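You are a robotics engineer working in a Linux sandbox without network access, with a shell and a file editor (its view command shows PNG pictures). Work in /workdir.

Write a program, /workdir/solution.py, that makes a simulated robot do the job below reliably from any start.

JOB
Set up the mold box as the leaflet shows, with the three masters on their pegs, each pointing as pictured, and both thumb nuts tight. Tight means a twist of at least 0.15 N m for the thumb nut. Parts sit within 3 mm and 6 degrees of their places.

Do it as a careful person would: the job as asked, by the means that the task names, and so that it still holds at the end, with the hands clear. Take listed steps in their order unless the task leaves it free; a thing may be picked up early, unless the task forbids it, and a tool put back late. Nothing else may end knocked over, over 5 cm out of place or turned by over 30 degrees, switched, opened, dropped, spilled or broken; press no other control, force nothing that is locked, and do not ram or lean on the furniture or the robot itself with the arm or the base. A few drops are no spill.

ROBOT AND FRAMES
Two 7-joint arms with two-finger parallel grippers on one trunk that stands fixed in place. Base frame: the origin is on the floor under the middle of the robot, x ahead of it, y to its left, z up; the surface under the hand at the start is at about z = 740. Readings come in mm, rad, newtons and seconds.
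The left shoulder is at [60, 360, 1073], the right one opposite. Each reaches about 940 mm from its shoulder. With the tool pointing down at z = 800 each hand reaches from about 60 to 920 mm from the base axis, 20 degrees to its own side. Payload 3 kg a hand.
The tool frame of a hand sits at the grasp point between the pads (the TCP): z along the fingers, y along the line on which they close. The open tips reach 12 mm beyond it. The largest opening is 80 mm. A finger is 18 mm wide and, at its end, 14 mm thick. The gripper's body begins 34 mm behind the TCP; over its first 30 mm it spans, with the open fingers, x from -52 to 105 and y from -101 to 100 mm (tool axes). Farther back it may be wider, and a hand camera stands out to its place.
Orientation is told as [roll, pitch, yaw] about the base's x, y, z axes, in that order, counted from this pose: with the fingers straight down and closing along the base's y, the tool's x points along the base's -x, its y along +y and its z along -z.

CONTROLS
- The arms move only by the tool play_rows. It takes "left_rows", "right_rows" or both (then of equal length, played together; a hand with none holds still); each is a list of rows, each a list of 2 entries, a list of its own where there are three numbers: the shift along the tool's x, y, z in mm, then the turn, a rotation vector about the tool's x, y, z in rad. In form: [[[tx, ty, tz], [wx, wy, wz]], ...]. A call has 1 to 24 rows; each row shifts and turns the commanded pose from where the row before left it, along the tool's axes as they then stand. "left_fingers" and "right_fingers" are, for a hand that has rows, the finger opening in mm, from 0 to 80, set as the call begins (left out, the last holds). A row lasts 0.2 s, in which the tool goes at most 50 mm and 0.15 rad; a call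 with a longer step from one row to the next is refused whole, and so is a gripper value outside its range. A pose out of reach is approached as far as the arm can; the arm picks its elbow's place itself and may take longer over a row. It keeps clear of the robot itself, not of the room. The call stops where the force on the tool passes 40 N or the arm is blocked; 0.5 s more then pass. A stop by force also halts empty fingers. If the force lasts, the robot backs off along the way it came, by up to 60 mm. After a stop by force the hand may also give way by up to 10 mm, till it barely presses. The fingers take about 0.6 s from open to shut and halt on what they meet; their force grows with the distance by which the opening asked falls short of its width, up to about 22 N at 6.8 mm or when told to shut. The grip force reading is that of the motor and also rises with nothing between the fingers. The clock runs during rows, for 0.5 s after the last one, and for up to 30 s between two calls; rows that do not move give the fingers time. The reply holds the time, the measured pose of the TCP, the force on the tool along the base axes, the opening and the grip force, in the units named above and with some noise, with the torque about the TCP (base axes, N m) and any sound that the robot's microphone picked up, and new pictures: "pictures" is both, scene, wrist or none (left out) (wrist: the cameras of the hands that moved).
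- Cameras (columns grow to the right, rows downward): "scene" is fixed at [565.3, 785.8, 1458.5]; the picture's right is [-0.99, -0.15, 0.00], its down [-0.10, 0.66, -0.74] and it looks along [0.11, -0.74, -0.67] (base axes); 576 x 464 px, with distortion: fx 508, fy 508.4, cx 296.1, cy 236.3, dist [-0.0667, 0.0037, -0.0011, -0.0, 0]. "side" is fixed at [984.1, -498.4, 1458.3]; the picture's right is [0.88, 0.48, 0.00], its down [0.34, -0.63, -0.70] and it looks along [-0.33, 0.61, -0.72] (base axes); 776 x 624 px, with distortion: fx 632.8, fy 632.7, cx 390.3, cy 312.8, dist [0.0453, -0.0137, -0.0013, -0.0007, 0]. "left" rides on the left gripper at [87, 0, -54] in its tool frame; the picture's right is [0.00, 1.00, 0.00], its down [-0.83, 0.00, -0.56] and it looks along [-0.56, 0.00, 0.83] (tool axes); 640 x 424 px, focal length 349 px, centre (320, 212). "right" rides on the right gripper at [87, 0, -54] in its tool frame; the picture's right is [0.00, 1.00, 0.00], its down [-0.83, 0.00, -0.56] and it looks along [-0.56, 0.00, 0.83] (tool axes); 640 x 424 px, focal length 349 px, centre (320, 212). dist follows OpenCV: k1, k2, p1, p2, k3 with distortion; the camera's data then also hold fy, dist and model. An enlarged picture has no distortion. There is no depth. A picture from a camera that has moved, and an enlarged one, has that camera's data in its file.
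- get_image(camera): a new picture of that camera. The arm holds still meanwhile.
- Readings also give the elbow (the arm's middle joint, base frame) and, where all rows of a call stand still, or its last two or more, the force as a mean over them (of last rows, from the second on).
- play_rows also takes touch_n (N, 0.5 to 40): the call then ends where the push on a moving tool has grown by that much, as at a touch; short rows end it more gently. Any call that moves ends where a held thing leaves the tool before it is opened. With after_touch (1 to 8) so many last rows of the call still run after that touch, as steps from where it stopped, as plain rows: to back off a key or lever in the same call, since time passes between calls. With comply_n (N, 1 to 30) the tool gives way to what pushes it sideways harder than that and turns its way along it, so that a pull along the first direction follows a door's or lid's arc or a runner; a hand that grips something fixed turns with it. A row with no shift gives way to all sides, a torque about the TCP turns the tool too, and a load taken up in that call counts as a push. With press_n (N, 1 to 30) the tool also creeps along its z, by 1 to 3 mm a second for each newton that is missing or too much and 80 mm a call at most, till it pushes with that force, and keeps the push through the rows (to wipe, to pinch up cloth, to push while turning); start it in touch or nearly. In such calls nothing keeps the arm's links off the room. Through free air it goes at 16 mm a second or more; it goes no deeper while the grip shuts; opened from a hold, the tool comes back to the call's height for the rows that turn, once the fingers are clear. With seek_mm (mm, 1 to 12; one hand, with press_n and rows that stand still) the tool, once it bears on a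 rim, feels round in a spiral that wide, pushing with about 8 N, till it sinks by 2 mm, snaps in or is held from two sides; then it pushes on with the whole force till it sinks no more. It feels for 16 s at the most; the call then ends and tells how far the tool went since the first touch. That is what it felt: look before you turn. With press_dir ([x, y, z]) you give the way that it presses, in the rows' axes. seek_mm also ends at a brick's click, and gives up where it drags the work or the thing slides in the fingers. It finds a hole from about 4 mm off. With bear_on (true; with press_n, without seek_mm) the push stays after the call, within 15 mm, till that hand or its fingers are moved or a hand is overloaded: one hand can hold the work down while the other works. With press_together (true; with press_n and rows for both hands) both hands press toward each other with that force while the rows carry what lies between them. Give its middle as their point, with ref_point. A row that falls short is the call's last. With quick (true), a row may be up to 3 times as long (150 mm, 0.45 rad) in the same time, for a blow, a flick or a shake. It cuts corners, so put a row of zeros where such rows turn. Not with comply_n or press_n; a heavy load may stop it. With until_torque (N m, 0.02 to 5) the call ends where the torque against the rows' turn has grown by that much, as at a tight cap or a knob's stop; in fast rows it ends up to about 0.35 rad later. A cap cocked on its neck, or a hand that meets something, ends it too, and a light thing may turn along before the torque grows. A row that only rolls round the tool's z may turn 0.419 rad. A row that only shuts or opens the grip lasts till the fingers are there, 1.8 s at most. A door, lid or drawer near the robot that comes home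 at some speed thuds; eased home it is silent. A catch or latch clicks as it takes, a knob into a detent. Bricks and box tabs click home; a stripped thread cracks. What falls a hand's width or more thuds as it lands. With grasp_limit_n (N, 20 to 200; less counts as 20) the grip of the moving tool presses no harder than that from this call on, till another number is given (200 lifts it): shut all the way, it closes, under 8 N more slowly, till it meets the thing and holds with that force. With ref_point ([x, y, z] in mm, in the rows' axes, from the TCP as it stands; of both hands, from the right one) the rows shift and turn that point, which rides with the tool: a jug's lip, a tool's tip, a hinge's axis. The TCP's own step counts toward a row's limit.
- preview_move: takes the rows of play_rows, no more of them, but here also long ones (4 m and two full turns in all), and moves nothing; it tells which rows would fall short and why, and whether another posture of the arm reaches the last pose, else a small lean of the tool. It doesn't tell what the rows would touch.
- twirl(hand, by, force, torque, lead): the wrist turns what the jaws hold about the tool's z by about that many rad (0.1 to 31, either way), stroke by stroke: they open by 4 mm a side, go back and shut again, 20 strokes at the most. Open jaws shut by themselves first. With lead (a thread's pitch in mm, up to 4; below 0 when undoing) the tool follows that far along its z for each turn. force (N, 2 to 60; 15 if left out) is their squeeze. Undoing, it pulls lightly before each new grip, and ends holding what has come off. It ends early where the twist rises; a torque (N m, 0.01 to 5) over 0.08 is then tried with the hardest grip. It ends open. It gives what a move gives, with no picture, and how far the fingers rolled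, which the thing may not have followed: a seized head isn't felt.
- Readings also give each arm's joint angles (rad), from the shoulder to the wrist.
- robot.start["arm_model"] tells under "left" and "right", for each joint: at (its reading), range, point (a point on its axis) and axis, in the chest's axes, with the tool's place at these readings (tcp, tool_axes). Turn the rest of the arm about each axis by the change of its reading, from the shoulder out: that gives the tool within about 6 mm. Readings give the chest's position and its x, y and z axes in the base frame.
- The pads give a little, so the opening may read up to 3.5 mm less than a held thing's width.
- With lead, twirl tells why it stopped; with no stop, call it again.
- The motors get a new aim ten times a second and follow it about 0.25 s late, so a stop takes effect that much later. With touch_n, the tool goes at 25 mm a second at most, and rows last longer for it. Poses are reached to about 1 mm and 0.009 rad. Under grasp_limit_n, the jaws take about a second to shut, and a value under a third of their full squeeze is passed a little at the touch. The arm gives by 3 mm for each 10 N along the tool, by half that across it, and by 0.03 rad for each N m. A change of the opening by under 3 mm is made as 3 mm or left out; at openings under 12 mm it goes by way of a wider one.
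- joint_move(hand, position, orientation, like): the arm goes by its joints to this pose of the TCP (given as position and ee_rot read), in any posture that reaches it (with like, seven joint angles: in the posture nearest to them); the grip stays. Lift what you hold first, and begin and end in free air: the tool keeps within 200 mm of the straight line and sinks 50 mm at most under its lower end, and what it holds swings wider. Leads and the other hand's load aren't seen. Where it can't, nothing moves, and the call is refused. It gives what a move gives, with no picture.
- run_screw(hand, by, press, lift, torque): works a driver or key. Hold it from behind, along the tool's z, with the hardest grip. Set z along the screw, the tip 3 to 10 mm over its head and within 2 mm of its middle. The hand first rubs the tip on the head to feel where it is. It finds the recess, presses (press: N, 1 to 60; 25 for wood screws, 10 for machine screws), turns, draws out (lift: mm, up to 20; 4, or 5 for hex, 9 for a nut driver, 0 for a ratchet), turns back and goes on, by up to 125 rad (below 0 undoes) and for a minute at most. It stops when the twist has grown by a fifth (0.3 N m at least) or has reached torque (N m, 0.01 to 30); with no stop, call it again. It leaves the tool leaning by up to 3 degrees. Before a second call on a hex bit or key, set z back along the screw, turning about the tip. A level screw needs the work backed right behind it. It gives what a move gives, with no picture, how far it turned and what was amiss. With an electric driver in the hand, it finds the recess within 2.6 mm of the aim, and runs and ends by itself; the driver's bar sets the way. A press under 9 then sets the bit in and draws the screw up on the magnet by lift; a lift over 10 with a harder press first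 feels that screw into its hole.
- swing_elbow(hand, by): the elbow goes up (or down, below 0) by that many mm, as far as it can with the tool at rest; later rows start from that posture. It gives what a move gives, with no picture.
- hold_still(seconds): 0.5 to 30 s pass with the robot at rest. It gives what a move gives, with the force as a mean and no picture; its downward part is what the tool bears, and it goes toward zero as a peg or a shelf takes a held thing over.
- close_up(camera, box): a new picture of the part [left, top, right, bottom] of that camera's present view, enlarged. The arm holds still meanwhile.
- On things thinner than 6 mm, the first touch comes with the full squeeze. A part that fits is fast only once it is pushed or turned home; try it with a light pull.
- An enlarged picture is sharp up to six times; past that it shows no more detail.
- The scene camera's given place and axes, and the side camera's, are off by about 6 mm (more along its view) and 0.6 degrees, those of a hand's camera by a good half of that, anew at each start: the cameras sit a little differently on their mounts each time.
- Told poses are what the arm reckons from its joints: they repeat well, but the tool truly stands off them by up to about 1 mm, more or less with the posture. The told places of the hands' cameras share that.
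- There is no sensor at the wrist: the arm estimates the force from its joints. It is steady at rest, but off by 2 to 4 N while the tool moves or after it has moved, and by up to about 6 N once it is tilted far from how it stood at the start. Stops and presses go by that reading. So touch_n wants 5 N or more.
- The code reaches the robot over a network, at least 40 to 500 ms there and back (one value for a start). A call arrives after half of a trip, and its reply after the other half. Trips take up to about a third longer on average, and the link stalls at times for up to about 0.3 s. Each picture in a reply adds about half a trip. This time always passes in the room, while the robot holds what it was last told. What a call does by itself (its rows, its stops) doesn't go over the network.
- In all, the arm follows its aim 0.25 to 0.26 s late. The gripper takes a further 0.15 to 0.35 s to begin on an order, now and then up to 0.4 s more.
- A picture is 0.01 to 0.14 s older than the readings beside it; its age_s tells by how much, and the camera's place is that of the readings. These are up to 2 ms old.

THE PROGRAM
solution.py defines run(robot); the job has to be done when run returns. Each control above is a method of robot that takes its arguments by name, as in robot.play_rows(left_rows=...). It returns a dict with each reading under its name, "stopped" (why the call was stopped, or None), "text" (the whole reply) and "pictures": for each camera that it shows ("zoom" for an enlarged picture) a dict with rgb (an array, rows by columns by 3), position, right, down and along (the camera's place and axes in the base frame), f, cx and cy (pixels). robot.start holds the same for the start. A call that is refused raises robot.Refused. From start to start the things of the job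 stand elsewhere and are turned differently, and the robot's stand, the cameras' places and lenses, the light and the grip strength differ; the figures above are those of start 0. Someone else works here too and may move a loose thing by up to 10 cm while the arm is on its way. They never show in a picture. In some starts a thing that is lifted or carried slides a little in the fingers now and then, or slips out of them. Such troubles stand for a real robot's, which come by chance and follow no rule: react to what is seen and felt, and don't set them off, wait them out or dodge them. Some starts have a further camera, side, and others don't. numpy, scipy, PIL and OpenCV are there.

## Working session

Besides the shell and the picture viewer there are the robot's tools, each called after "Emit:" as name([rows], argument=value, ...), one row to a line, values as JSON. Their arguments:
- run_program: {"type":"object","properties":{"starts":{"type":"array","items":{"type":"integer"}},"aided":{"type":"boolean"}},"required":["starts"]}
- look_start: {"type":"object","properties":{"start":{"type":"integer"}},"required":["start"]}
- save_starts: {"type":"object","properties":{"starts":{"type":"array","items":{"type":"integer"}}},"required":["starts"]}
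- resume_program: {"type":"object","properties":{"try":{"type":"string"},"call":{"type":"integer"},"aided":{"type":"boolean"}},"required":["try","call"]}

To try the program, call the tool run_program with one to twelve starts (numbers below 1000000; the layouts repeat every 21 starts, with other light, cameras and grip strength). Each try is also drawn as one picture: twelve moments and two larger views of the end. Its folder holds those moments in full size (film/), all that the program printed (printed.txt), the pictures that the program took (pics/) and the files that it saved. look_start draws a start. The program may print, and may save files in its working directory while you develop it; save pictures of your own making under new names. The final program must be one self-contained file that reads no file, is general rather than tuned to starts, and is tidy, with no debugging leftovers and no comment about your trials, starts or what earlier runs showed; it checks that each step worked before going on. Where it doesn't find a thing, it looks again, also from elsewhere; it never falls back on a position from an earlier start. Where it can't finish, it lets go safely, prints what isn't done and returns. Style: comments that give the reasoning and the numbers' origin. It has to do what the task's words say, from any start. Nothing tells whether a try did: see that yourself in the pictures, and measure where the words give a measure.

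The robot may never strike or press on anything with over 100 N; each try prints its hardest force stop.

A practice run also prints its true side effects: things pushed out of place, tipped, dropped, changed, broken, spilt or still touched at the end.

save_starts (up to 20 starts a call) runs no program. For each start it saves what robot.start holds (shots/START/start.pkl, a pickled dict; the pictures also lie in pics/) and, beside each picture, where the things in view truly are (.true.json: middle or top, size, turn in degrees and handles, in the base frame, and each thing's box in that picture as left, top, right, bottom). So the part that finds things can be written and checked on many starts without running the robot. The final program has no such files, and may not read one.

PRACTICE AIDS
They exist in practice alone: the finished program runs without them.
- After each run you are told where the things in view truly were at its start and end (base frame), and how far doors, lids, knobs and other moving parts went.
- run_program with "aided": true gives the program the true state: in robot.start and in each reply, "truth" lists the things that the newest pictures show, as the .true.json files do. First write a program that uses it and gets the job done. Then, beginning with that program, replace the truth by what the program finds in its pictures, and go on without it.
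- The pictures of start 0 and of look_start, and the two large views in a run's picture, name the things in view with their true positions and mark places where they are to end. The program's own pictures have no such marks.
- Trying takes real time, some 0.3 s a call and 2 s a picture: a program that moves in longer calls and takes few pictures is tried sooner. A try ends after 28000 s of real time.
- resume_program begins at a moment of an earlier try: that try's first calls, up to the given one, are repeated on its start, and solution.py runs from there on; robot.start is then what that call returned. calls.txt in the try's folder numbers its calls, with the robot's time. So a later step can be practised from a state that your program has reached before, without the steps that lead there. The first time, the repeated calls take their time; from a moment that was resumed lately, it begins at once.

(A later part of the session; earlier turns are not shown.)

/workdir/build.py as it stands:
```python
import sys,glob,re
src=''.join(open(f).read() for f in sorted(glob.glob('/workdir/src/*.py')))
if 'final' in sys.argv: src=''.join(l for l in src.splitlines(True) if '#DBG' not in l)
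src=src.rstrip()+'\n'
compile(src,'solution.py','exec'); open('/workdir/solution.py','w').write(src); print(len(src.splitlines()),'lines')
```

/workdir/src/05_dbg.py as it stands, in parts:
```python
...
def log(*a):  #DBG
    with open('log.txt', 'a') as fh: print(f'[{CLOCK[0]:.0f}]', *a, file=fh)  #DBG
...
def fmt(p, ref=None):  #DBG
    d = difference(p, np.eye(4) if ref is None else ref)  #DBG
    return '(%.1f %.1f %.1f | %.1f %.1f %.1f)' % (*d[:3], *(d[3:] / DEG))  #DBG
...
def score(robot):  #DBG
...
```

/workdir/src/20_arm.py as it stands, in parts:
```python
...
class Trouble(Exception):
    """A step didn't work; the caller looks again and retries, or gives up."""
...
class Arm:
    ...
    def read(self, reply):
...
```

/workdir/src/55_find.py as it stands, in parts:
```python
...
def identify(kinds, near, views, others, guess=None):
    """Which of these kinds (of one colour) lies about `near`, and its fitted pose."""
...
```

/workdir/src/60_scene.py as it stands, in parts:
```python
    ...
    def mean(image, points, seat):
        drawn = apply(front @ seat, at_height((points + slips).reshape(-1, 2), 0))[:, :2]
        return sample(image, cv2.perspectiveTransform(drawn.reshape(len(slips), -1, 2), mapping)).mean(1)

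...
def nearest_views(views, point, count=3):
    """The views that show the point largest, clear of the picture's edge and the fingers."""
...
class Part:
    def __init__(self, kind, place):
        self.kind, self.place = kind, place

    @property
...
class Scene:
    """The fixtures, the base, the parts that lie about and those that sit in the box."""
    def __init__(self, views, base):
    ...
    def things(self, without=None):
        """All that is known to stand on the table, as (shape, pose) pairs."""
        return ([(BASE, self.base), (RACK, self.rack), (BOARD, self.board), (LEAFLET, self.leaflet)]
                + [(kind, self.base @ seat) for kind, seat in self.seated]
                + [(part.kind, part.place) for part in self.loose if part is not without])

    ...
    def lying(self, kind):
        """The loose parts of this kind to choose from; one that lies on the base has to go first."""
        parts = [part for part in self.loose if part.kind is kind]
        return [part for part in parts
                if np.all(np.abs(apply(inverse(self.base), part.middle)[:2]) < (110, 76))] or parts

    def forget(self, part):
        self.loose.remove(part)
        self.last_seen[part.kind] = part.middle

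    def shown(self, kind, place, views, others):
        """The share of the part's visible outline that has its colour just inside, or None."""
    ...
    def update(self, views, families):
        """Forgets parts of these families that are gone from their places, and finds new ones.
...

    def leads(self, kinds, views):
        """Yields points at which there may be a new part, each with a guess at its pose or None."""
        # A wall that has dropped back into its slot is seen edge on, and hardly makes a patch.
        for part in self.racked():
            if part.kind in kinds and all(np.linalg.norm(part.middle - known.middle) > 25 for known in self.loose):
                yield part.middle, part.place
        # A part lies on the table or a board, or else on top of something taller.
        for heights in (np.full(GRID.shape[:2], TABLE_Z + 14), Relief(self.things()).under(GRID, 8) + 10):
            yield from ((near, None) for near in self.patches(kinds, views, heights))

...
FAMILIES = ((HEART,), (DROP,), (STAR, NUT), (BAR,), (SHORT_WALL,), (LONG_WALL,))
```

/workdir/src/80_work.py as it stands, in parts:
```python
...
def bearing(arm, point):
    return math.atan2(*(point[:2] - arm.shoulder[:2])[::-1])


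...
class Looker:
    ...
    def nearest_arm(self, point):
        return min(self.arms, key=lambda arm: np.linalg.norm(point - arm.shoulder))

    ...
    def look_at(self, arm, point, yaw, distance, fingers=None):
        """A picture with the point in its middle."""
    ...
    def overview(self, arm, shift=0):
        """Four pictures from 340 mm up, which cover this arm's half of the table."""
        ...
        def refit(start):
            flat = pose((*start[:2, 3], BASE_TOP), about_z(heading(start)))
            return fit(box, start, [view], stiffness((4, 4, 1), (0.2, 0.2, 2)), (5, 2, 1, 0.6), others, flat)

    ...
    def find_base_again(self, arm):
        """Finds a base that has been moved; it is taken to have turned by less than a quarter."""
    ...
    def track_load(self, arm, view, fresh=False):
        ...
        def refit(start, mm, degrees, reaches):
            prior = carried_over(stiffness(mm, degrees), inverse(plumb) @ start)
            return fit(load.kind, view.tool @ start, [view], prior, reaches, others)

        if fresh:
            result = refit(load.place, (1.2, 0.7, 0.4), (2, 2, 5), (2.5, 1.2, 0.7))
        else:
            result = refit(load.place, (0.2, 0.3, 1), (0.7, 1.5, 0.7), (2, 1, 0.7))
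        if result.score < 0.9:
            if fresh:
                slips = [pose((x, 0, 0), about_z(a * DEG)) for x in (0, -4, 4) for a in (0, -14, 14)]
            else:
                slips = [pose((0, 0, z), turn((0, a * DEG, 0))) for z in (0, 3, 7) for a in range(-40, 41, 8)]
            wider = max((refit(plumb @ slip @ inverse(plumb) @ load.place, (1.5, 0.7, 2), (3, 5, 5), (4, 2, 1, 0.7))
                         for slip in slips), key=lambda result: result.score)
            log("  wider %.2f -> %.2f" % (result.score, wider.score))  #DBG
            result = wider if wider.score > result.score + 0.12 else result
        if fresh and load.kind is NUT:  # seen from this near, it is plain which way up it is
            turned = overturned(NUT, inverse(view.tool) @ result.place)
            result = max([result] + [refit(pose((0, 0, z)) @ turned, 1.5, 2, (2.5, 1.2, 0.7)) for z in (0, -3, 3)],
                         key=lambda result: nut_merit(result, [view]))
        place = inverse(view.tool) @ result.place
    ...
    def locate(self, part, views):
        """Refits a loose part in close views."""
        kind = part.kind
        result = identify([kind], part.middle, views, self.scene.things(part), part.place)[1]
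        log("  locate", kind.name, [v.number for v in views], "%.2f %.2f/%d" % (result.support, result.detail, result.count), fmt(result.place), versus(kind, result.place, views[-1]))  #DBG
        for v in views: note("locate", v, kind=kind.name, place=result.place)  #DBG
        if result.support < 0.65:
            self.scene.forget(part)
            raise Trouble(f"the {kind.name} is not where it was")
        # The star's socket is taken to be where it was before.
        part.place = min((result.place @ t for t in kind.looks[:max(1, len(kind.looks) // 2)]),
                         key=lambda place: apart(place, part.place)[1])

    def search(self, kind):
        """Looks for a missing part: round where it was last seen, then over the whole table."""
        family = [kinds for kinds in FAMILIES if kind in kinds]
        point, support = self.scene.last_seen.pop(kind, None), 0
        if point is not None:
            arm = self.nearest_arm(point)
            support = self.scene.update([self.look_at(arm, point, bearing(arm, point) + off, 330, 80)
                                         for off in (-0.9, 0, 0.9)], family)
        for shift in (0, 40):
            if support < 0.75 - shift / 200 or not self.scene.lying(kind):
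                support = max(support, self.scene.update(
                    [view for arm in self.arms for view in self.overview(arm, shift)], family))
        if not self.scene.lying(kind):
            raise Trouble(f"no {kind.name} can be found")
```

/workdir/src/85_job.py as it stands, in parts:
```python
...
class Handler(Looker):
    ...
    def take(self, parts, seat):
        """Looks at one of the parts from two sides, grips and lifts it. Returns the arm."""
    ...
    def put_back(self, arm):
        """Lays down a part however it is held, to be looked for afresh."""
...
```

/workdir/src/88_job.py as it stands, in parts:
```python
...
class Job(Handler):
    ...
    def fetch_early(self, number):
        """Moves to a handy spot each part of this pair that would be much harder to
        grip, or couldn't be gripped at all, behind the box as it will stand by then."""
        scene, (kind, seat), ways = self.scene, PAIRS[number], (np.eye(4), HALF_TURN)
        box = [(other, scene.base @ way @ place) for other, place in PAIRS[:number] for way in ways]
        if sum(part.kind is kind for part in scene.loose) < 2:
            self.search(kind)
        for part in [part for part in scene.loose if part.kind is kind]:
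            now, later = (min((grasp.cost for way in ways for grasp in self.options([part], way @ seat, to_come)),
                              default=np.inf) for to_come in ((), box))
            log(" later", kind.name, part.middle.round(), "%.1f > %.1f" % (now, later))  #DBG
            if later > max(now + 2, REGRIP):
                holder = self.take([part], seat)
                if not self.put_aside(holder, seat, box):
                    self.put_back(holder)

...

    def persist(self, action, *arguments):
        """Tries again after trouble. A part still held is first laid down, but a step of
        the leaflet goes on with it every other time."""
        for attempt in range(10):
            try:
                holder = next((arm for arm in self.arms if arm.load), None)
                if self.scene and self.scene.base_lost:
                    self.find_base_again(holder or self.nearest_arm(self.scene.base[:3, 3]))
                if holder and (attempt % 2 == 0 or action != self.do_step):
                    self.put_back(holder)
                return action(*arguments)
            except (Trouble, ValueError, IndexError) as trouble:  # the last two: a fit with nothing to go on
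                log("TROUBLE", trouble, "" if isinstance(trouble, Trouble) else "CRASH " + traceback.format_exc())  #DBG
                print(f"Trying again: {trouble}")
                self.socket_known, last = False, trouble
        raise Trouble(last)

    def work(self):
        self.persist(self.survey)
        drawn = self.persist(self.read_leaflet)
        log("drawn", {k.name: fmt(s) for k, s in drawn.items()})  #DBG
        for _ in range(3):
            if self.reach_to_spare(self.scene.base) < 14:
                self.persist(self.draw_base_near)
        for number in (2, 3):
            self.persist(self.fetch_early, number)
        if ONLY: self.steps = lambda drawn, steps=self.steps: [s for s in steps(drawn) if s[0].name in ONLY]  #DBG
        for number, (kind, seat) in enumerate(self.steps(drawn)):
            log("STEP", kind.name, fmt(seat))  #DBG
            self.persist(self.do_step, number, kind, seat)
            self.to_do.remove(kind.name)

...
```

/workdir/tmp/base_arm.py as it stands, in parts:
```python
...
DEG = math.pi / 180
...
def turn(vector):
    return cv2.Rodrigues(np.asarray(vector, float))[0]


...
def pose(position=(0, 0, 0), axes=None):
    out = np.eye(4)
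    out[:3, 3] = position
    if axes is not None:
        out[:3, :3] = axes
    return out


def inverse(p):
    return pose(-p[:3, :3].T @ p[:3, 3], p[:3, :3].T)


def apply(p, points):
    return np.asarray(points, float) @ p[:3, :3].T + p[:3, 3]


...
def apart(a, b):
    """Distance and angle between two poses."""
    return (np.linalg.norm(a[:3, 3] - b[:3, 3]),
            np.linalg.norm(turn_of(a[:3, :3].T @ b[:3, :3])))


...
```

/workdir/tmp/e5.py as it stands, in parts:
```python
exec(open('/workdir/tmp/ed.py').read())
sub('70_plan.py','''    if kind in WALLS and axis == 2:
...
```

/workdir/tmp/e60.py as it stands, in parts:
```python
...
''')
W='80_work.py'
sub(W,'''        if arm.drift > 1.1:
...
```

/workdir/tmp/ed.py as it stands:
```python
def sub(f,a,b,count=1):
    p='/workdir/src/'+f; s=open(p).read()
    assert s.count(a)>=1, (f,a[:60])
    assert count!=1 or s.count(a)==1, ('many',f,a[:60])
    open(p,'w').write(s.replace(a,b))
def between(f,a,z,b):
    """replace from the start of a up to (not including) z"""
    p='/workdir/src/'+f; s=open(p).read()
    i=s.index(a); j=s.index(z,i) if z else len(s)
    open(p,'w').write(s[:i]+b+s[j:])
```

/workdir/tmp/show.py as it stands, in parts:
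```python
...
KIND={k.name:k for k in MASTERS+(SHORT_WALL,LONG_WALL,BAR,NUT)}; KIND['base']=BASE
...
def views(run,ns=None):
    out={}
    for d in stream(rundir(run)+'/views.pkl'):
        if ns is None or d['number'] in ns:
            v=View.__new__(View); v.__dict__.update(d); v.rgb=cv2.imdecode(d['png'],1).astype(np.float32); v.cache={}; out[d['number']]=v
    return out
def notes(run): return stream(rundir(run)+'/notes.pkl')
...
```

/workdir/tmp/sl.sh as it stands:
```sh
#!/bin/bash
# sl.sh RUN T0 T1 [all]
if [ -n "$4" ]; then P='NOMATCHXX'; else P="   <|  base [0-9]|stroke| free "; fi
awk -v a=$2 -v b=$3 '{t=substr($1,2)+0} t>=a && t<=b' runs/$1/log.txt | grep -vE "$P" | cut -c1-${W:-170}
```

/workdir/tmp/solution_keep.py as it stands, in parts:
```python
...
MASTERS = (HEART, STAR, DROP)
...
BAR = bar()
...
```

```bash
cd /workdir && W=170 bash tmp/sl.sh 025_start118 670 790 | grep -v "   at "; echo ......; W=170 bash tmp/sl.sh 025_start120 495 640 | grep -v "   at "; echo .....;  W=170 bash tmp/sl.sh 025_start125 330 356 | grep -v "   at "; W=170 bash tmp/sl.sh 025_start125 420 447 | grep -v "   at "; echo ....; W=170 bash tmp/sl.sh 025_start121 340 366 | grep -v "   at "
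```

```text
[673]   confirm clamp bar 101 0.81 0.73/268 (-0.0 0.3 0.3 | 0.6 0.1 0.2) 
[673] STEP clamp bar (75.0 0.0 40.0 | 0.0 0.0 90.0)
[673]  grasp clamp bar right cost 8.2 grip (-1.3 0.0 16.7 | -0.0 -6.0 -0.0) open 28
[679]    unwind left [ 0.485 -0.845 -0.545  2.712 -0.426  1.225  0.253]
[688]   locate clamp bar [103, 104] 0.99 0.92/277 (892.0 -239.5 744.4 | -0.0 -0.0 89.4) 
[696]   wider 0.61 -> 0.60
[696]   load 105 0.32 0.72/106 (-1.1 0.2 0.7 | 7.5 0.6 0.2) w 20.2 
[701] TROUBLE the clamp bar isn't in the fingers as it should be 
[712]   patch clamp bar [726. -24. 752.] 0.80 0.22 ('(787.9 16.8 752.0 | 8.4 0.1 89.8)', np.float32(0.65368134))
[712]   patch clamp bar [ 890. -240.  752.] 0.96 0.81 ('(892.7 -239.5 744.4 | -0.0 0.0 90.1)', np.float32(0.9314219))
[712]   patch clamp bar [707. -36. 763.] 0.00 0.00 
[712]  rough
[712] TROUBLE the clamp bar can't be gripped where it lies 
[712]  grasp clamp bar right cost 7.6 grip (-15.3 0.0 16.7 | -0.0 -6.0 -0.0) open 28
[723]   locate clamp bar [109, 110] 0.98 0.89/277 (892.7 -239.5 744.5 | -0.0 -0.0 90.0) 
[731]   load 111 0.67 0.65/56 (-0.7 -0.4 -0.0 | 6.5 0.6 -1.5) w 19.7 
[733]   lifted [-1.7  0.6 -0.9] [-0.16 -0.04 -0.06]
[739]   load 112 0.78 0.64/63 (-0.2 0.2 0.0 | 1.9 0.5 0.0) w 19.7 
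[741]   load 113 0.82 0.72/57 (0.0 1.2 0.0 | 3.0 -0.1 1.3) w 19.7 
[744]   hover (0.1 0.1 -0.8 | 0.2 0.1 -0.1)
[748]   down 8 1.6 [-0.2  0.8  0.1]
[749]   down 14 0.6 [-1.  -0.5  5.5]
[750]   in (-0.1 1.0 0.6 | -0.2 0.0 0.1) [0.  0.3 1.4]
[759]   confirm clamp bar 114 0.82 0.92/265 (0.9 0.7 -0.0 | 0.0 0.2 0.3) 
[759] STEP thumb nut (-75.0 0.0 49.5 | 0.0 0.0 180.0)
[759]  grasp thumb nut left cost 0.5 grip (0.0 0.0 15.5 | 0.0 0.0 90.0) open 45
[765]    unwind right [ 0.471 -0.838 -0.534  2.714 -0.412  1.225  0.244]
[774]   locate thumb nut [116, 117] 0.88 0.80/128 (551.0 77.6 740.4 | 0.0 -0.0 -83.6) 
[783]   load 118 1.00 0.85/43 (-0.0 -0.6 0.4 | -0.4 0.0 -1.5) w 23.7 
[785]   lifted [0.3 2.1 1.1] [-0.22 -0.17 -0.19]
[790]   load 119 0.99 0.81/43 (-0.0 0.0 0.0 | 0.2 -0.1 -0.1) w 23.7 
......
[499]   locate clamp bar [73, 74] 1.00 0.77/277 (553.2 35.1 744.2 | 0.0 -0.0 -23.8) 
[507]   load 75 0.96 0.87/96 (-0.2 0.0 0.3 | -0.0 0.2 0.1) w 19.8 
[509]   lifted [ 2.2  0.5 -2. ] [0.14 0.65 0.01]
[510] TROUBLE the clamp bar slipped out of the fingers 
[510]  grasp clamp bar right cost 1.2 grip (0.0 0.0 16.8 | 0.0 0.0 180.0) open 40
[521]   locate clamp bar [76, 77] 0.93 0.95/277 (779.5 -142.9 757.1 | -3.1 -3.7 -99.2) 
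[528]   load 78 0.87 0.78/83 (-0.2 0.3 -0.3 | -0.3 -0.2 -0.1) w 19.8 
[530]   lifted [-0.4 -2.1 -2.6] [ 0.16 -0.19 -0.12]
[536]   load 79 0.96 0.85/85 (-0.4 -0.1 -1.6 | -0.1 0.5 -0.1) w 19.4 
[538]   load 80 0.97 0.85/85 (-0.2 0.0 -0.2 | 0.0 0.3 -0.0) w 19.4 
[539]   hover (-0.2 0.1 0.2 | 0.1 0.1 -0.1)
[543]   down 8 0.8 [-1.5 -1.7  4.3]
[544]   in (-0.2 0.4 1.0 | 0.1 -0.1 0.1) [ 0.6 -0.8 -1.1]
[551]    elbow right [ 0.394  0.805  0.131  1.384 -0.115  0.946 -2.704]
[555]   confirm clamp bar 81 0.80 0.94/276 (-0.9 -0.5 0.2 | -1.0 -0.0 0.2) 
[555] STEP clamp bar (-75.0 0.0 40.0 | -0.0 -0.0 -90.0)
[567]   patch clamp bar [573.  35. 752.] 0.83 0.65 ('(563.1 55.9 744.4 | -0.0 -0.0 -32.6)', np.float32(0.60112804))
[567]   patch clamp bar [720. -12. 752.] 0.65 0.74 ('(725.9 -27.0 744.2 | -8.0 -1.3 6.3)', np.float32(0.7829806))
[567]   patch clamp bar [712. 132. 752.] 0.22 0.53 ('(700.1 83.8 790.9 | 48.3 62.1 36.2)', np.float32(0.37570003))
[567]   patch clamp bar [725.  64. 752.] 0.47 0.52 ('(700.5 78.0 792.4 | -77.9 61.5 -108.9)', np.float32(0.5630413))
[567]   patch clamp bar [777. 170. 752.] 0.10 0.32 ('(776.9 163.9 764.2 | 116.9 -108.2 25.1)', np.float32(0.12438377))
[567]   patch clamp bar [670.  47. 804.] 0.31 0.36 ('(700.4 70.0 800.0 | 64.5 79.3 4.7)', np.float32(0.5641339))
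[567]   patch clamp bar [707.  79. 775.] 0.47 0.53 ('(701.0 77.8 793.8 | -81.1 66.6 -106.8)', np.float32(0.51277316))
[567]  rough
[567] TROUBLE the clamp bar can't be gripped where it lies 
[567]  grasp clamp bar left cost 1.0 grip (0.0 0.0 13.8 | 0.0 0.0 -0.0) open 40
[579]    unwind right [ 0.271 -0.771 -0.356  2.721 -0.272  1.169  0.112]
[587]   locate clamp bar [86, 87] 1.00 0.73/276 (563.7 56.2 743.7 | 0.0 -0.0 -32.6) 
[596]   load 88 0.94 0.87/96 (-0.4 0.1 0.7 | -0.0 0.0 -0.0) w 19.8 
[597]   lifted [ 0.6  0.  -1.3] [ 0.16  0.25 -0.17]
[605]   load 89 0.93 0.83/95 (-0.1 -0.0 0.3 | -0.1 -0.4 0.0) w 19.8 
[607]   load 90 0.95 0.84/95 (-0.2 -0.0 0.1 | -0.1 0.2 -0.0) w 19.8 
[610]   hover (0.4 0.2 -0.7 | 0.1 -0.2 0.1)
[614]   down 8 0.9 [ 0.6 -0.7  0.5]
[615]   in (-0.4 -0.1 0.9 | 0.2 0.1 -0.1) [ 1.  -1.   0.1]
[624]   confirm clamp bar 91 0.80 0.93/270 (-0.6 -0.2 -0.1 | -1.3 -0.2 -0.1) 
[624] STEP thumb nut (75.0 0.0 49.5 | 0.0 0.0 0.0)
[624]  grasp thumb nut right cost 0.0 grip (0.0 0.0 15.5 | 0.0 0.0 -60.0) open 45
[637]   locate thumb nut [93, 94] 0.98 0.91/128 (710.3 -204.3 748.3 | -0.0 0.0 -133.9) 
.....
[343]   sought 2.3 [-6.3 -2.   7.4]
[344]   down 14 2.2 [-9.5 -1.1 19.3]
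[345]   in (0.2 -1.0 2.3 | -0.0 0.1 0.2) [-3.  -2.7  7.5]
[354]   confirm short wall 52 0.97 0.84/241 (-4.0 -0.3 3.7 | -0.1 4.2 0.1) 
[354] TROUBLE the short wall is not in its seat 
[354]  grasp short wall left cost 0.0 grip (20.0 0.0 46.0 | 0.0 0.0 180.0) open 25
[435]   sought 1.5 [1.2 3.2 8.6]
[436]   in (0.4 1.0 1.5 | -0.2 0.4 -0.0) [-0.6  3.4  9. ]
[445]   confirm short wall 66 0.99 0.85/218 (-2.8 0.4 4.0 | 0.1 4.3 -0.1) 
[445] TROUBLE the short wall is not in its seat 
[445]  grasp short wall left cost 0.0 grip (20.0 0.0 46.0 | 0.0 0.0 180.0) open 25
....
[355]   sought 1.3 [ 4.6 -2.3  9.6]
[356]   in (2.1 -0.1 1.3 | -0.7 -0.0 -0.1) [ 4.9 -2.4  9.1]
[364]   confirm short wall 51 0.98 0.86/243 (-1.3 0.5 3.7 | 0.2 4.2 -0.2) 
[364] TROUBLE the short wall is not in its seat 
[364]  grasp short wall left cost 0.0 grip (20.0 0.0 46.0 | 0.0 0.0 180.0) open 25
```

```bash
cd /workdir && export OMP_NUM_THREADS=1 OPENBLAS_NUM_THREADS=1 && python tmp/show.py 025_start118 105 111 112 113 b105 b111 b112 b113; sed -n 1,125p src/50_fit.py | grep -n "class Fit" -A16; grep -n "def identify" -A62 src/55_find.py
```

```text
73:class Fit:
74-    """A pose with the share of the expected edges that were found: its support.
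75-
76-    For a coloured part that counts the silhouette, and `detail` the lines within.
77-    """
78-
79-    def __init__(self, place, support=0.0, detail=0.0, count=0, weights=None):
80-        self.place, self.support, self.detail = place, support, detail
81-        self.count, self.weights = count, weights
82-
83-    @property
84-    def score(self):
85-        return self.support + 0.4 * self.detail
86-
87-
88-def fit(shape, place, views, prior, reaches=(4, 1.5, 0.8), others=(), anchor=None):
89-    """Refines the pose, held to `anchor` (else to where it starts) by the prior."""
186:def identify(kinds, near, views, others, guess=None):
187-    """Which of these kinds (of one colour) lies about `near`, and its fitted pose."""
188-    colour, radius = kinds[0].colour, kinds[0].radius
189-    skip, relief = look_alikes(kinds[0], others), Relief(others)
190-    found = [(kinds[0], Fit(guess))]
191-
192-    def attempt(kind, start, reaches=(2.5, 1.2, 0.8)):
193-        result = fit(kind, start, views, stiffness(3, 8), reaches, others)
194-        found.append((kind, at_rest(kind, result, views, relief, others)))
195-        found.sort(key=lambda item: -item[1].score)
196-        return result.place
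197-
198-    if guess is not None:
199-        attempt(kinds[0], guess, (4, 2, 1))
200-    for level in (0.55, 0.8, 0.25):
201-        if found[0][1].support > 0.9:
202-            break
203-        planes = [outline_planes(view, colour, level, near, radius, skip) for view in views]
204-        for kind in kinds if sum(len(p) >= 8 for p in planes) >= 2 else ():
205-            for start in poses_within(kind, np.concatenate(planes)):
206-                attempt(kind, start)
207-    kind, best = found[0]
208-    if best.support > 0 and kind in MASTERS:
209-        best.place = right_way_round(kind, best.place, views, others)
210-    elif best.support > 0:
211-        for height in (0, -5, 5) if kind is NUT else (0,):
212-            attempt(kind, raised(overturned(kind, best.place), height))
213-    if found[0][0] is NUT:
214-        return max((item for item in found if item[0] is NUT), key=lambda item: nut_merit(item[1], views))
215-    return found[0]
216-
217-
```

View /workdir/tmp/m1.png

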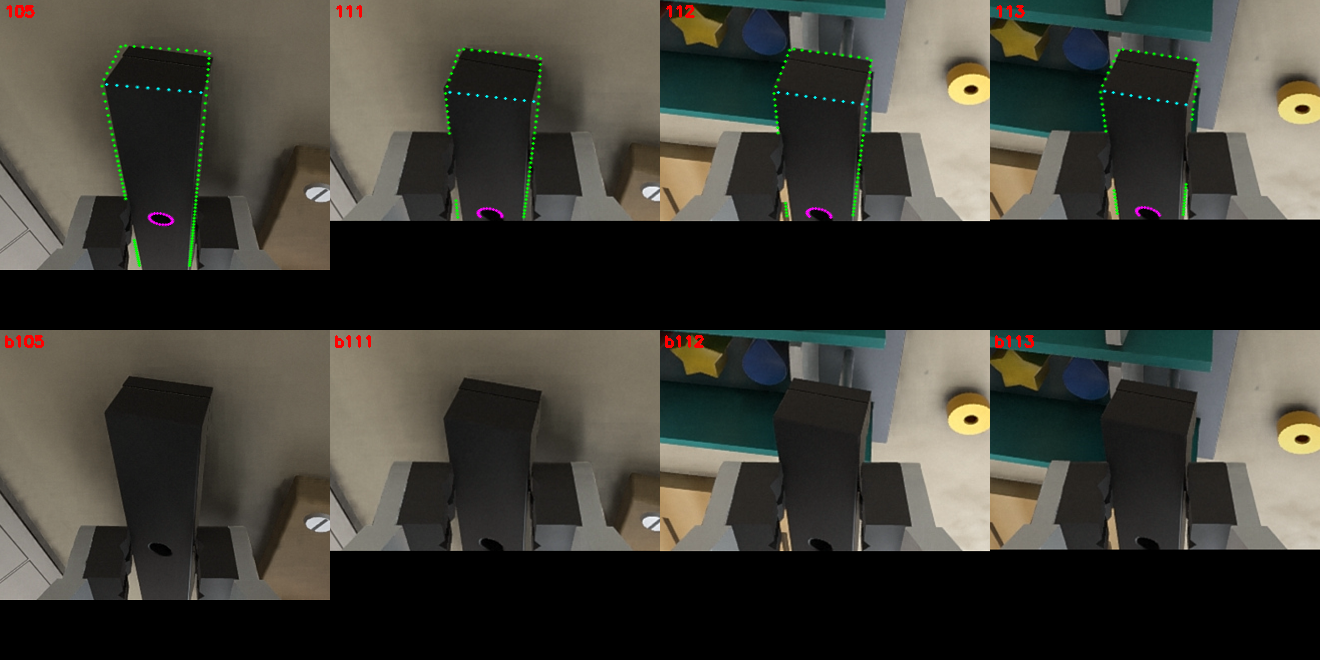

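```bash
cd /workdir && for d in runs/02[135]_*; do grep -n -B1 -A3 "not where it was" $d/log.txt | grep -E "locate|patch" | cut -c1-150 | sed "s|^|$(basename $d) |"; grep -A12 "not where it was" $d/log.txt | grep -m1 patch | cut -c1-140; done | head -40; echo; grep -h "  load " runs/02[35]_*/log.txt | awk '{s=$4; if (s<0.7) a++; else if (s<0.85) b++; else c++} END{print a,b,c}'; grep -h "  wider " runs/02[135]_*/log.txt
```

```text
021_start104 31-[70]   locate star [14, 15] 0.49 0.45/169 (832.5 149.9 739.9 | 0.0 -0.0 -169.2) 
021_start104 201-[412]   locate clamp bar [72, 73] 0.62 0.40/271 (685.2 -109.6 753.0 | -0.0 -0.0 -105.6) 
[79]   patch star [810. 100. 752.] 0.90 0.78 ('(811.8 97.8 740.0 | -0.0 -0.0 44.0)', np.float32(0.75956655))
023_start109 91-[222]   locate drop [33, 34] 0.55 0.57/134 (749.8 -274.5 740.0 | -0.0 0.0 87.6) 
[231]   patch drop [ 672. -254.  752.] 0.97 0.84 ('(672.8 -253.2 740.0 | 0.0 0.0 83.3)', np.float32(0.9171122))
023_start111 34-[110]   locate star [14, 15] 0.48 0.52/178 (812.6 170.8 740.0 | -0.0 0.0 34.4) 
[120]   patch star [865. 191. 752.] 0.94 0.75 ('(868.5 190.8 740.2 | -0.0 -0.0 105.7)', np.float32(0.78542167))
023_start117 87-[252]   locate heart [31, 32] 0.53 0.34/166 (559.3 89.3 740.0 | -0.0 0.0 0.7) 
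[262]   patch heart [548. 144. 752.] 0.95 0.70 ('(548.5 147.8 740.9 | -0.0 0.0 -0.0)', np.float32(0.90782875))
025_start125 34-[92]   locate star [14, 15] 0.46 0.48/185 (832.2 149.5 740.0 | 0.0 0.0 118.8) 
[103]   patch star [862. 202. 752.] 0.92 0.75 ('(864.9 202.0 740.2 | -0.0 -0.0 114.7)', np.float32(0.7842862))

22 169 677
[92]   wider 0.47 -> 1.08
[111]   wider 0.82 -> 0.87
[193]   wider 0.84 -> 0.85
[142]   wider 0.87 -> 0.87
[177]   wider 0.87 -> 0.88
[160]   wider 0.90 -> 0.90
[326]   wider 0.73 -> 0.73
[328]   wider 0.80 -> 0.82
[419]   wider 0.71 -> 0.71
[422]   wider 0.76 -> 0.75
[142]   wider 0.89 -> 1.01
[293]   wider 0.79 -> 0.63
[162]   wider 0.82 -> 0.82
[164]   wider 0.90 -> 0.92
[281]   wider 0.76 -> 0.76
[490]   wider 0.82 -> 1.18
[348]   wider 0.89 -> 0.90
[354]   wider 0.73 -> 0.73
[356]   wider 0.73 -> 0.75
[256]   wider 0.49 -> 1.10
[371]   wider 0.89 -> 0.89
[550]   wider 0.86 -> 1.11
[696]   wider 0.61 -> 0.60
[304]   wider 0.84 -> 0.84
[102]   wider 0.88 -> 0.91
[196]   wider 0.88 -> 0.89
[124]   wider 0.83 -> 0.84
[471]   wider 0.68 -> 1.11
[303]   wider 0.77 -> 0.80
[490]   wider 0.81 -> 1.11
[262]   wider 0.85 -> 0.91
[475]   wider 0.88 -> 1.11
```

```bash
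cd /workdir && export OMP_NUM_THREADS=1 OPENBLAS_NUM_THREADS=1 && cat > tmp/e1.py <<'EOF'
exec(open('/workdir/tmp/ed.py').read())
sub('80_work.py','''        if result.score < 0.9:
            if fresh:''','''        if result.score < 0.9 or result.support < 0.75:
            if fresh:''')
sub('80_work.py','''            wider = max((refit(plumb @ slip''','''            # After a grip askew it may stay cocked between the fingertips, or snap into line.
            slips += [pose((0, 0, 9), turn((a * DEG, 0, 0))) @ pose((0, 0, -9)) for a in (-15, -8, 8, 15)]
            wider = max((refit(plumb @ slip''')
sub('80_work.py','''        result = identify([kind], part.middle, views, self.scene.things(part), part.place)[1]
''','''        result = identify([kind], part.middle, views, self.scene.things(part), part.place)[1]
''')
sub('80_work.py','''        if result.support < 0.65:
            self.scene.forget(part)''','''        if result.support < 0.65 or not self.scene.plausible(kind, result.place, views, part):
            self.scene.forget(part)''')
sub('80_work.py','''                         key=lambda place: apart(place, part.place)[1])
''','''                         key=lambda place: apart(place, part.place)[1])
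        part.score = result.score
''')
between('80_work.py','    def search(',None,'''    def search(self, kind):
        """Looks for a missing part: round where it was last seen, then over the whole table."""
        scene, family = self.scene, next(kinds for kinds in FAMILIES if kind in kinds)
        point = scene.last_seen.pop(kind, None)

        def found(support):
            return not scene.missing(kind) and any(part.kind is kind and fitted > support for part, fitted in new)

        new = []
        if point is not None:
            arm = self.nearest_arm(point)
            new += scene.update([self.look_at(arm, point, bearing(arm, point) + off, 330, 80)
                                 for off in (-0.9, 0, 0.9)], family)
        for shift, support in ((0, 0.75), (40, 0.55)):
            if not found(support):
                new += scene.update([view for arm in self.arms for view in self.overview(arm, shift)], family)
''')
EOF
grep -n "update(\|FAMILIES\|\.score\b" src/*.py | cut -c1-170
```

```text
src/55_find.py:172:    return result.score + 0.25 * np.mean(shares)
src/55_find.py:195:        found.sort(key=lambda item: -item[1].score)
src/60_scene.py:225:    def update(self, views, families):
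src/60_scene.py:269:FAMILIES = ((HEART,), (DROP,), (STAR, NUT), (BAR,), (SHORT_WALL,), (LONG_WALL,))
src/80_work.py:126:        self.scene.update(views, FAMILIES[:4])
src/80_work.py:200:        if result.score < 0.9:
src/80_work.py:206:                         for slip in slips), key=lambda result: result.score)
src/80_work.py:207:            log("  wider %.2f -> %.2f" % (result.score, wider.score))  #DBG
src/80_work.py:208:            result = wider if wider.score > result.score + 0.12 else result
src/80_work.py:235:        family = [kinds for kinds in FAMILIES if kind in kinds]
src/80_work.py:239:            support = self.scene.update([self.look_at(arm, point, bearing(arm, point) + off, 330, 80)
src/80_work.py:243:                support = max(support, self.scene.update(
src/88_job.py:233:                      for height in (0, 4, 8)), key=lambda result: result.score - 0.01 * apart(result.place, target)[0])
```

```bash
cd /workdir && export OMP_NUM_THREADS=1 OPENBLAS_NUM_THREADS=1 && cat > tmp/e1.py <<'EOF'
exec(open('/workdir/tmp/ed.py').read())
sub('80_work.py','''        if result.score < 0.9:
            if fresh:''','''        if result.score < 0.9 or result.support < 0.75:
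            if fresh:''')
sub('80_work.py','''            wider = max((refit(plumb @ slip''','''            # After a grip askew it may stay cocked between the fingertips, or snap into line.
            slips += [pose((0, 0, 9), turn((a * DEG, 0, 0))) @ pose((0, 0, -9)) for a in (-15, -8, 8, 15)]
            wider = max((refit(plumb @ slip''')
sub('80_work.py','''        if result.support < 0.65:
            self.scene.forget(part)''','''        if result.support < 0.65 or not self.scene.plausible(kind, result.place, views, part):
            self.scene.forget(part)''')
sub('80_work.py','''                         key=lambda place: apart(place, part.place)[1])
''','''                         key=lambda place: apart(place, part.place)[1])
        part.score = result.score
''')
between('80_work.py','    def search(',None,'''    def search(self, kind):
        """Looks for a missing part: round where it was last seen, then over the whole table."""
        scene, family = self.scene, next(kinds for kinds in FAMILIES if kind in kinds)
        point = scene.last_seen.pop(kind, None)
        if point is not None:
            arm = self.nearest_arm(point)
            scene.update([self.look_at(arm, point, bearing(arm, point) + off, 330, 80) for off in (-0.9, 0, 0.9)], [family])
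        # A part in plain view scores 1.1 or more.
        for shift, least in ((0, 1), (40, 0)):
            if scene.missing(kind, least) > 0:
                scene.update([view for arm in self.arms for view in self.overview(arm, shift)], [family])
''')
sub('60_scene.py','''    def __init__(self, kind, place):
        self.kind, self.place = kind, place
''','''    def __init__(self, kind, place, score=math.inf):
        self.kind, self.place, self.score = kind, place, score
''')
sub('60_scene.py','''    def forget(self, part):''','''    def missing(self, kind, least=0):
        """How many of this kind are neither seated nor seen lying about with this score."""
        return ((1 if kind in MASTERS else 2) - sum(other is kind for other, _ in self.seated)
                - sum(part.kind is kind and part.score > least for part in self.loose))

    def forget(self, part):''')
between('60_scene.py','    def update(self, views, families):','    def leads(','''    def plausible(self, kind, place, views, part=None):
        """Whether the kind's colour shows at this pose. The base's dark edge can pass for
        a bar, but that would lie in the base."""
        x, y, z = apply(inverse(self.base) @ place, kind.points).T
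        if kind is BAR and np.mean((np.abs(x) < 99) & (np.abs(y) < 65) & (z < -3)) > 0.1:
            return False
        return (self.shown(kind, place, views, self.things(part)) or 0) > 0.4

    def update(self, views, families):
        """Forgets parts of these families that are gone from their places, and finds new ones."""
        for kinds in families:
            for part in [part for part in self.loose if part.kind in kinds]:
                share = self.shown(part.kind, part.place, views, self.things(part))
                if share is not None and share < 0.3:
                    self.forget(part)
            for near, guess in self.leads(kinds, views):
                close = nearest_views(views, near)
                kind, result = identify(kinds, near, close, self.things(), guess)
                log("  patch", kind.name, near.round(), "%.2f %.2f" % (result.support, result.detail), (fmt(result.place), self.shown(kind, result.place, close, self.things())) if result.support else "")  #DBG
                if result.support > 0.55 and self.plausible(kind, result.place, close):
                    self.loose.append(Part(kind, result.place, result.score))
                    if self.missing(kind) < 0:
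                        self.loose.remove(min((part for part in self.loose if part.kind is kind),
                                              key=lambda part: part.score))

''')
sub('88_job.py','''        if sum(part.kind is kind for part in scene.loose) < 2:
''','''        if scene.missing(kind):
''')
sub('88_job.py','''                    self.search(kind)
                arm = self.take(''','''                    self.search(kind)
                if not self.scene.lying(kind):
                    raise Trouble(f"no {kind.name} can be found")
                arm = self.take(''')
between('88_job.py','    def persist(','    def work(','''    def take_stock(self, keep_hold):
        """Finds again what has been lost from sight, so that the hands can keep clear of it."""
        scene, holder = self.scene, next((arm for arm in self.arms if arm.load), None)
        if scene.base_lost:
            self.find_base_again(holder or self.nearest_arm(scene.base[:3, 3]))
        if holder and keep_hold:
            return
        if holder:
            self.put_back(holder)
        for kind in list(scene.last_seen):
            if scene.missing(kind):
                self.search(kind)

    def persist(self, action, *arguments):
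        """Tries again after trouble. A part still held is first laid down, but a step of
        the leaflet goes on with it every other time."""
        for attempt in range(12):
            try:
                if attempt and self.scene:
                    if attempt % 4 == 0:  # what was found there may not have been the part
                        self.scene.last_seen.clear()
                    self.take_stock(attempt % 2 and action == self.do_step)
                return action(*arguments)
            except (Trouble, ValueError, IndexError) as trouble:  # the last two: a fit with nothing to go on
                log("TROUBLE", trouble, "" if isinstance(trouble, Trouble) else "CRASH " + traceback.format_exc())  #DBG
                print(f"Trying again: {trouble}")
                self.socket_known, last = False, trouble
        raise Trouble(last)

''')
EOF
python tmp/e1.py; python build.py; cat > tmp/t46.py <<'EOF'
import sys
__name__='x'
exec(open('/workdir/tmp/show.py').read())
import collections
out=collections.defaultdict(list)
for run in sys.argv[1:]:
    N=[d for d in notes(run) if d['tag']=='locate']
    V=views(run,{d['number'] for d in N})
    groups=collections.OrderedDict()
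    for d in N: groups.setdefault((d['kind'],d['place'].tobytes()),[]).append(d)
    sc=Scene.__new__(Scene)
    for (k,_),ds in groups.items():
        s=sc.shown(KIND[k],ds[0]['place'],[V[d['number']] for d in ds],[])
        out[k].append((round(float(s or 0),2),run[-3:],ds[0]['number']))
for k,v in out.items(): print(k,len(v),sorted(v)[:6])
EOF
python tmp/t46.py $(ls runs | grep -E '^02[135]_')
```

```text
2559 lines
star 56 [(0.35, '125', 14), (0.42, '111', 14), (0.45, '104', 14), (0.63, '121', 14), (0.68, '127', 14), (0.72, '102', 18)]
heart 44 [(0.51, '117', 31), (0.85, '113', 22), (0.87, '102', 29), (0.89, '117', 28), (0.9, '119', 25), (0.91, '111', 27)]
drop 41 [(0.53, '109', 33), (0.82, '116', 32), (0.82, '152', 46), (0.83, '131', 42), (0.84, '115', 35), (0.85, '111', 37)]
short wall 70 [(0.56, '118', 74), (0.58, '102', 43), (0.61, '103', 39), (0.61, '104', 44), (0.61, '115', 42), (0.62, '152', 53)]
long wall 68 [(0.55, '110', 68), (0.76, '103', 60), (0.76, '127', 53), (0.76, '152', 67), (0.77, '105', 60), (0.77, '106', 52)]
clamp bar 76 [(0.54, '107', 80), (0.64, '123', 73), (0.66, '126', 74), (0.71, '173', 72), (0.73, '110', 75), (0.76, '127', 74)]
thumb nut 84 [(0.75, '113', 108), (0.88, '113', 108), (0.92, '119', 98), (0.96, '113', 102), (0.96, '118', 116), (0.96, '123', 87)]
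```

```bash
cd /workdir && export OMP_NUM_THREADS=1 OPENBLAS_NUM_THREADS=1 && cat > tmp/e1.py <<'EOF'
exec(open('/workdir/tmp/ed.py').read())
sub('88_job.py','''                if attempt and self.scene:
                    if attempt % 4 == 0:  # what''','''                if self.scene:
                    if attempt % 4 == 3:  # what''')
sub('88_job.py','''                if not self.scene.lying(kind):
                    self.search(kind)
''','''                if self.scene.missing(kind):
                    self.search(kind)
''')
EOF
python tmp/e1.py; python build.py; python -c "
import ast,sys; ast.parse(open('solution.py').read())"; python -m pyflakes solution.py 2>/dev/null | head
```

```text
2559 lines
```

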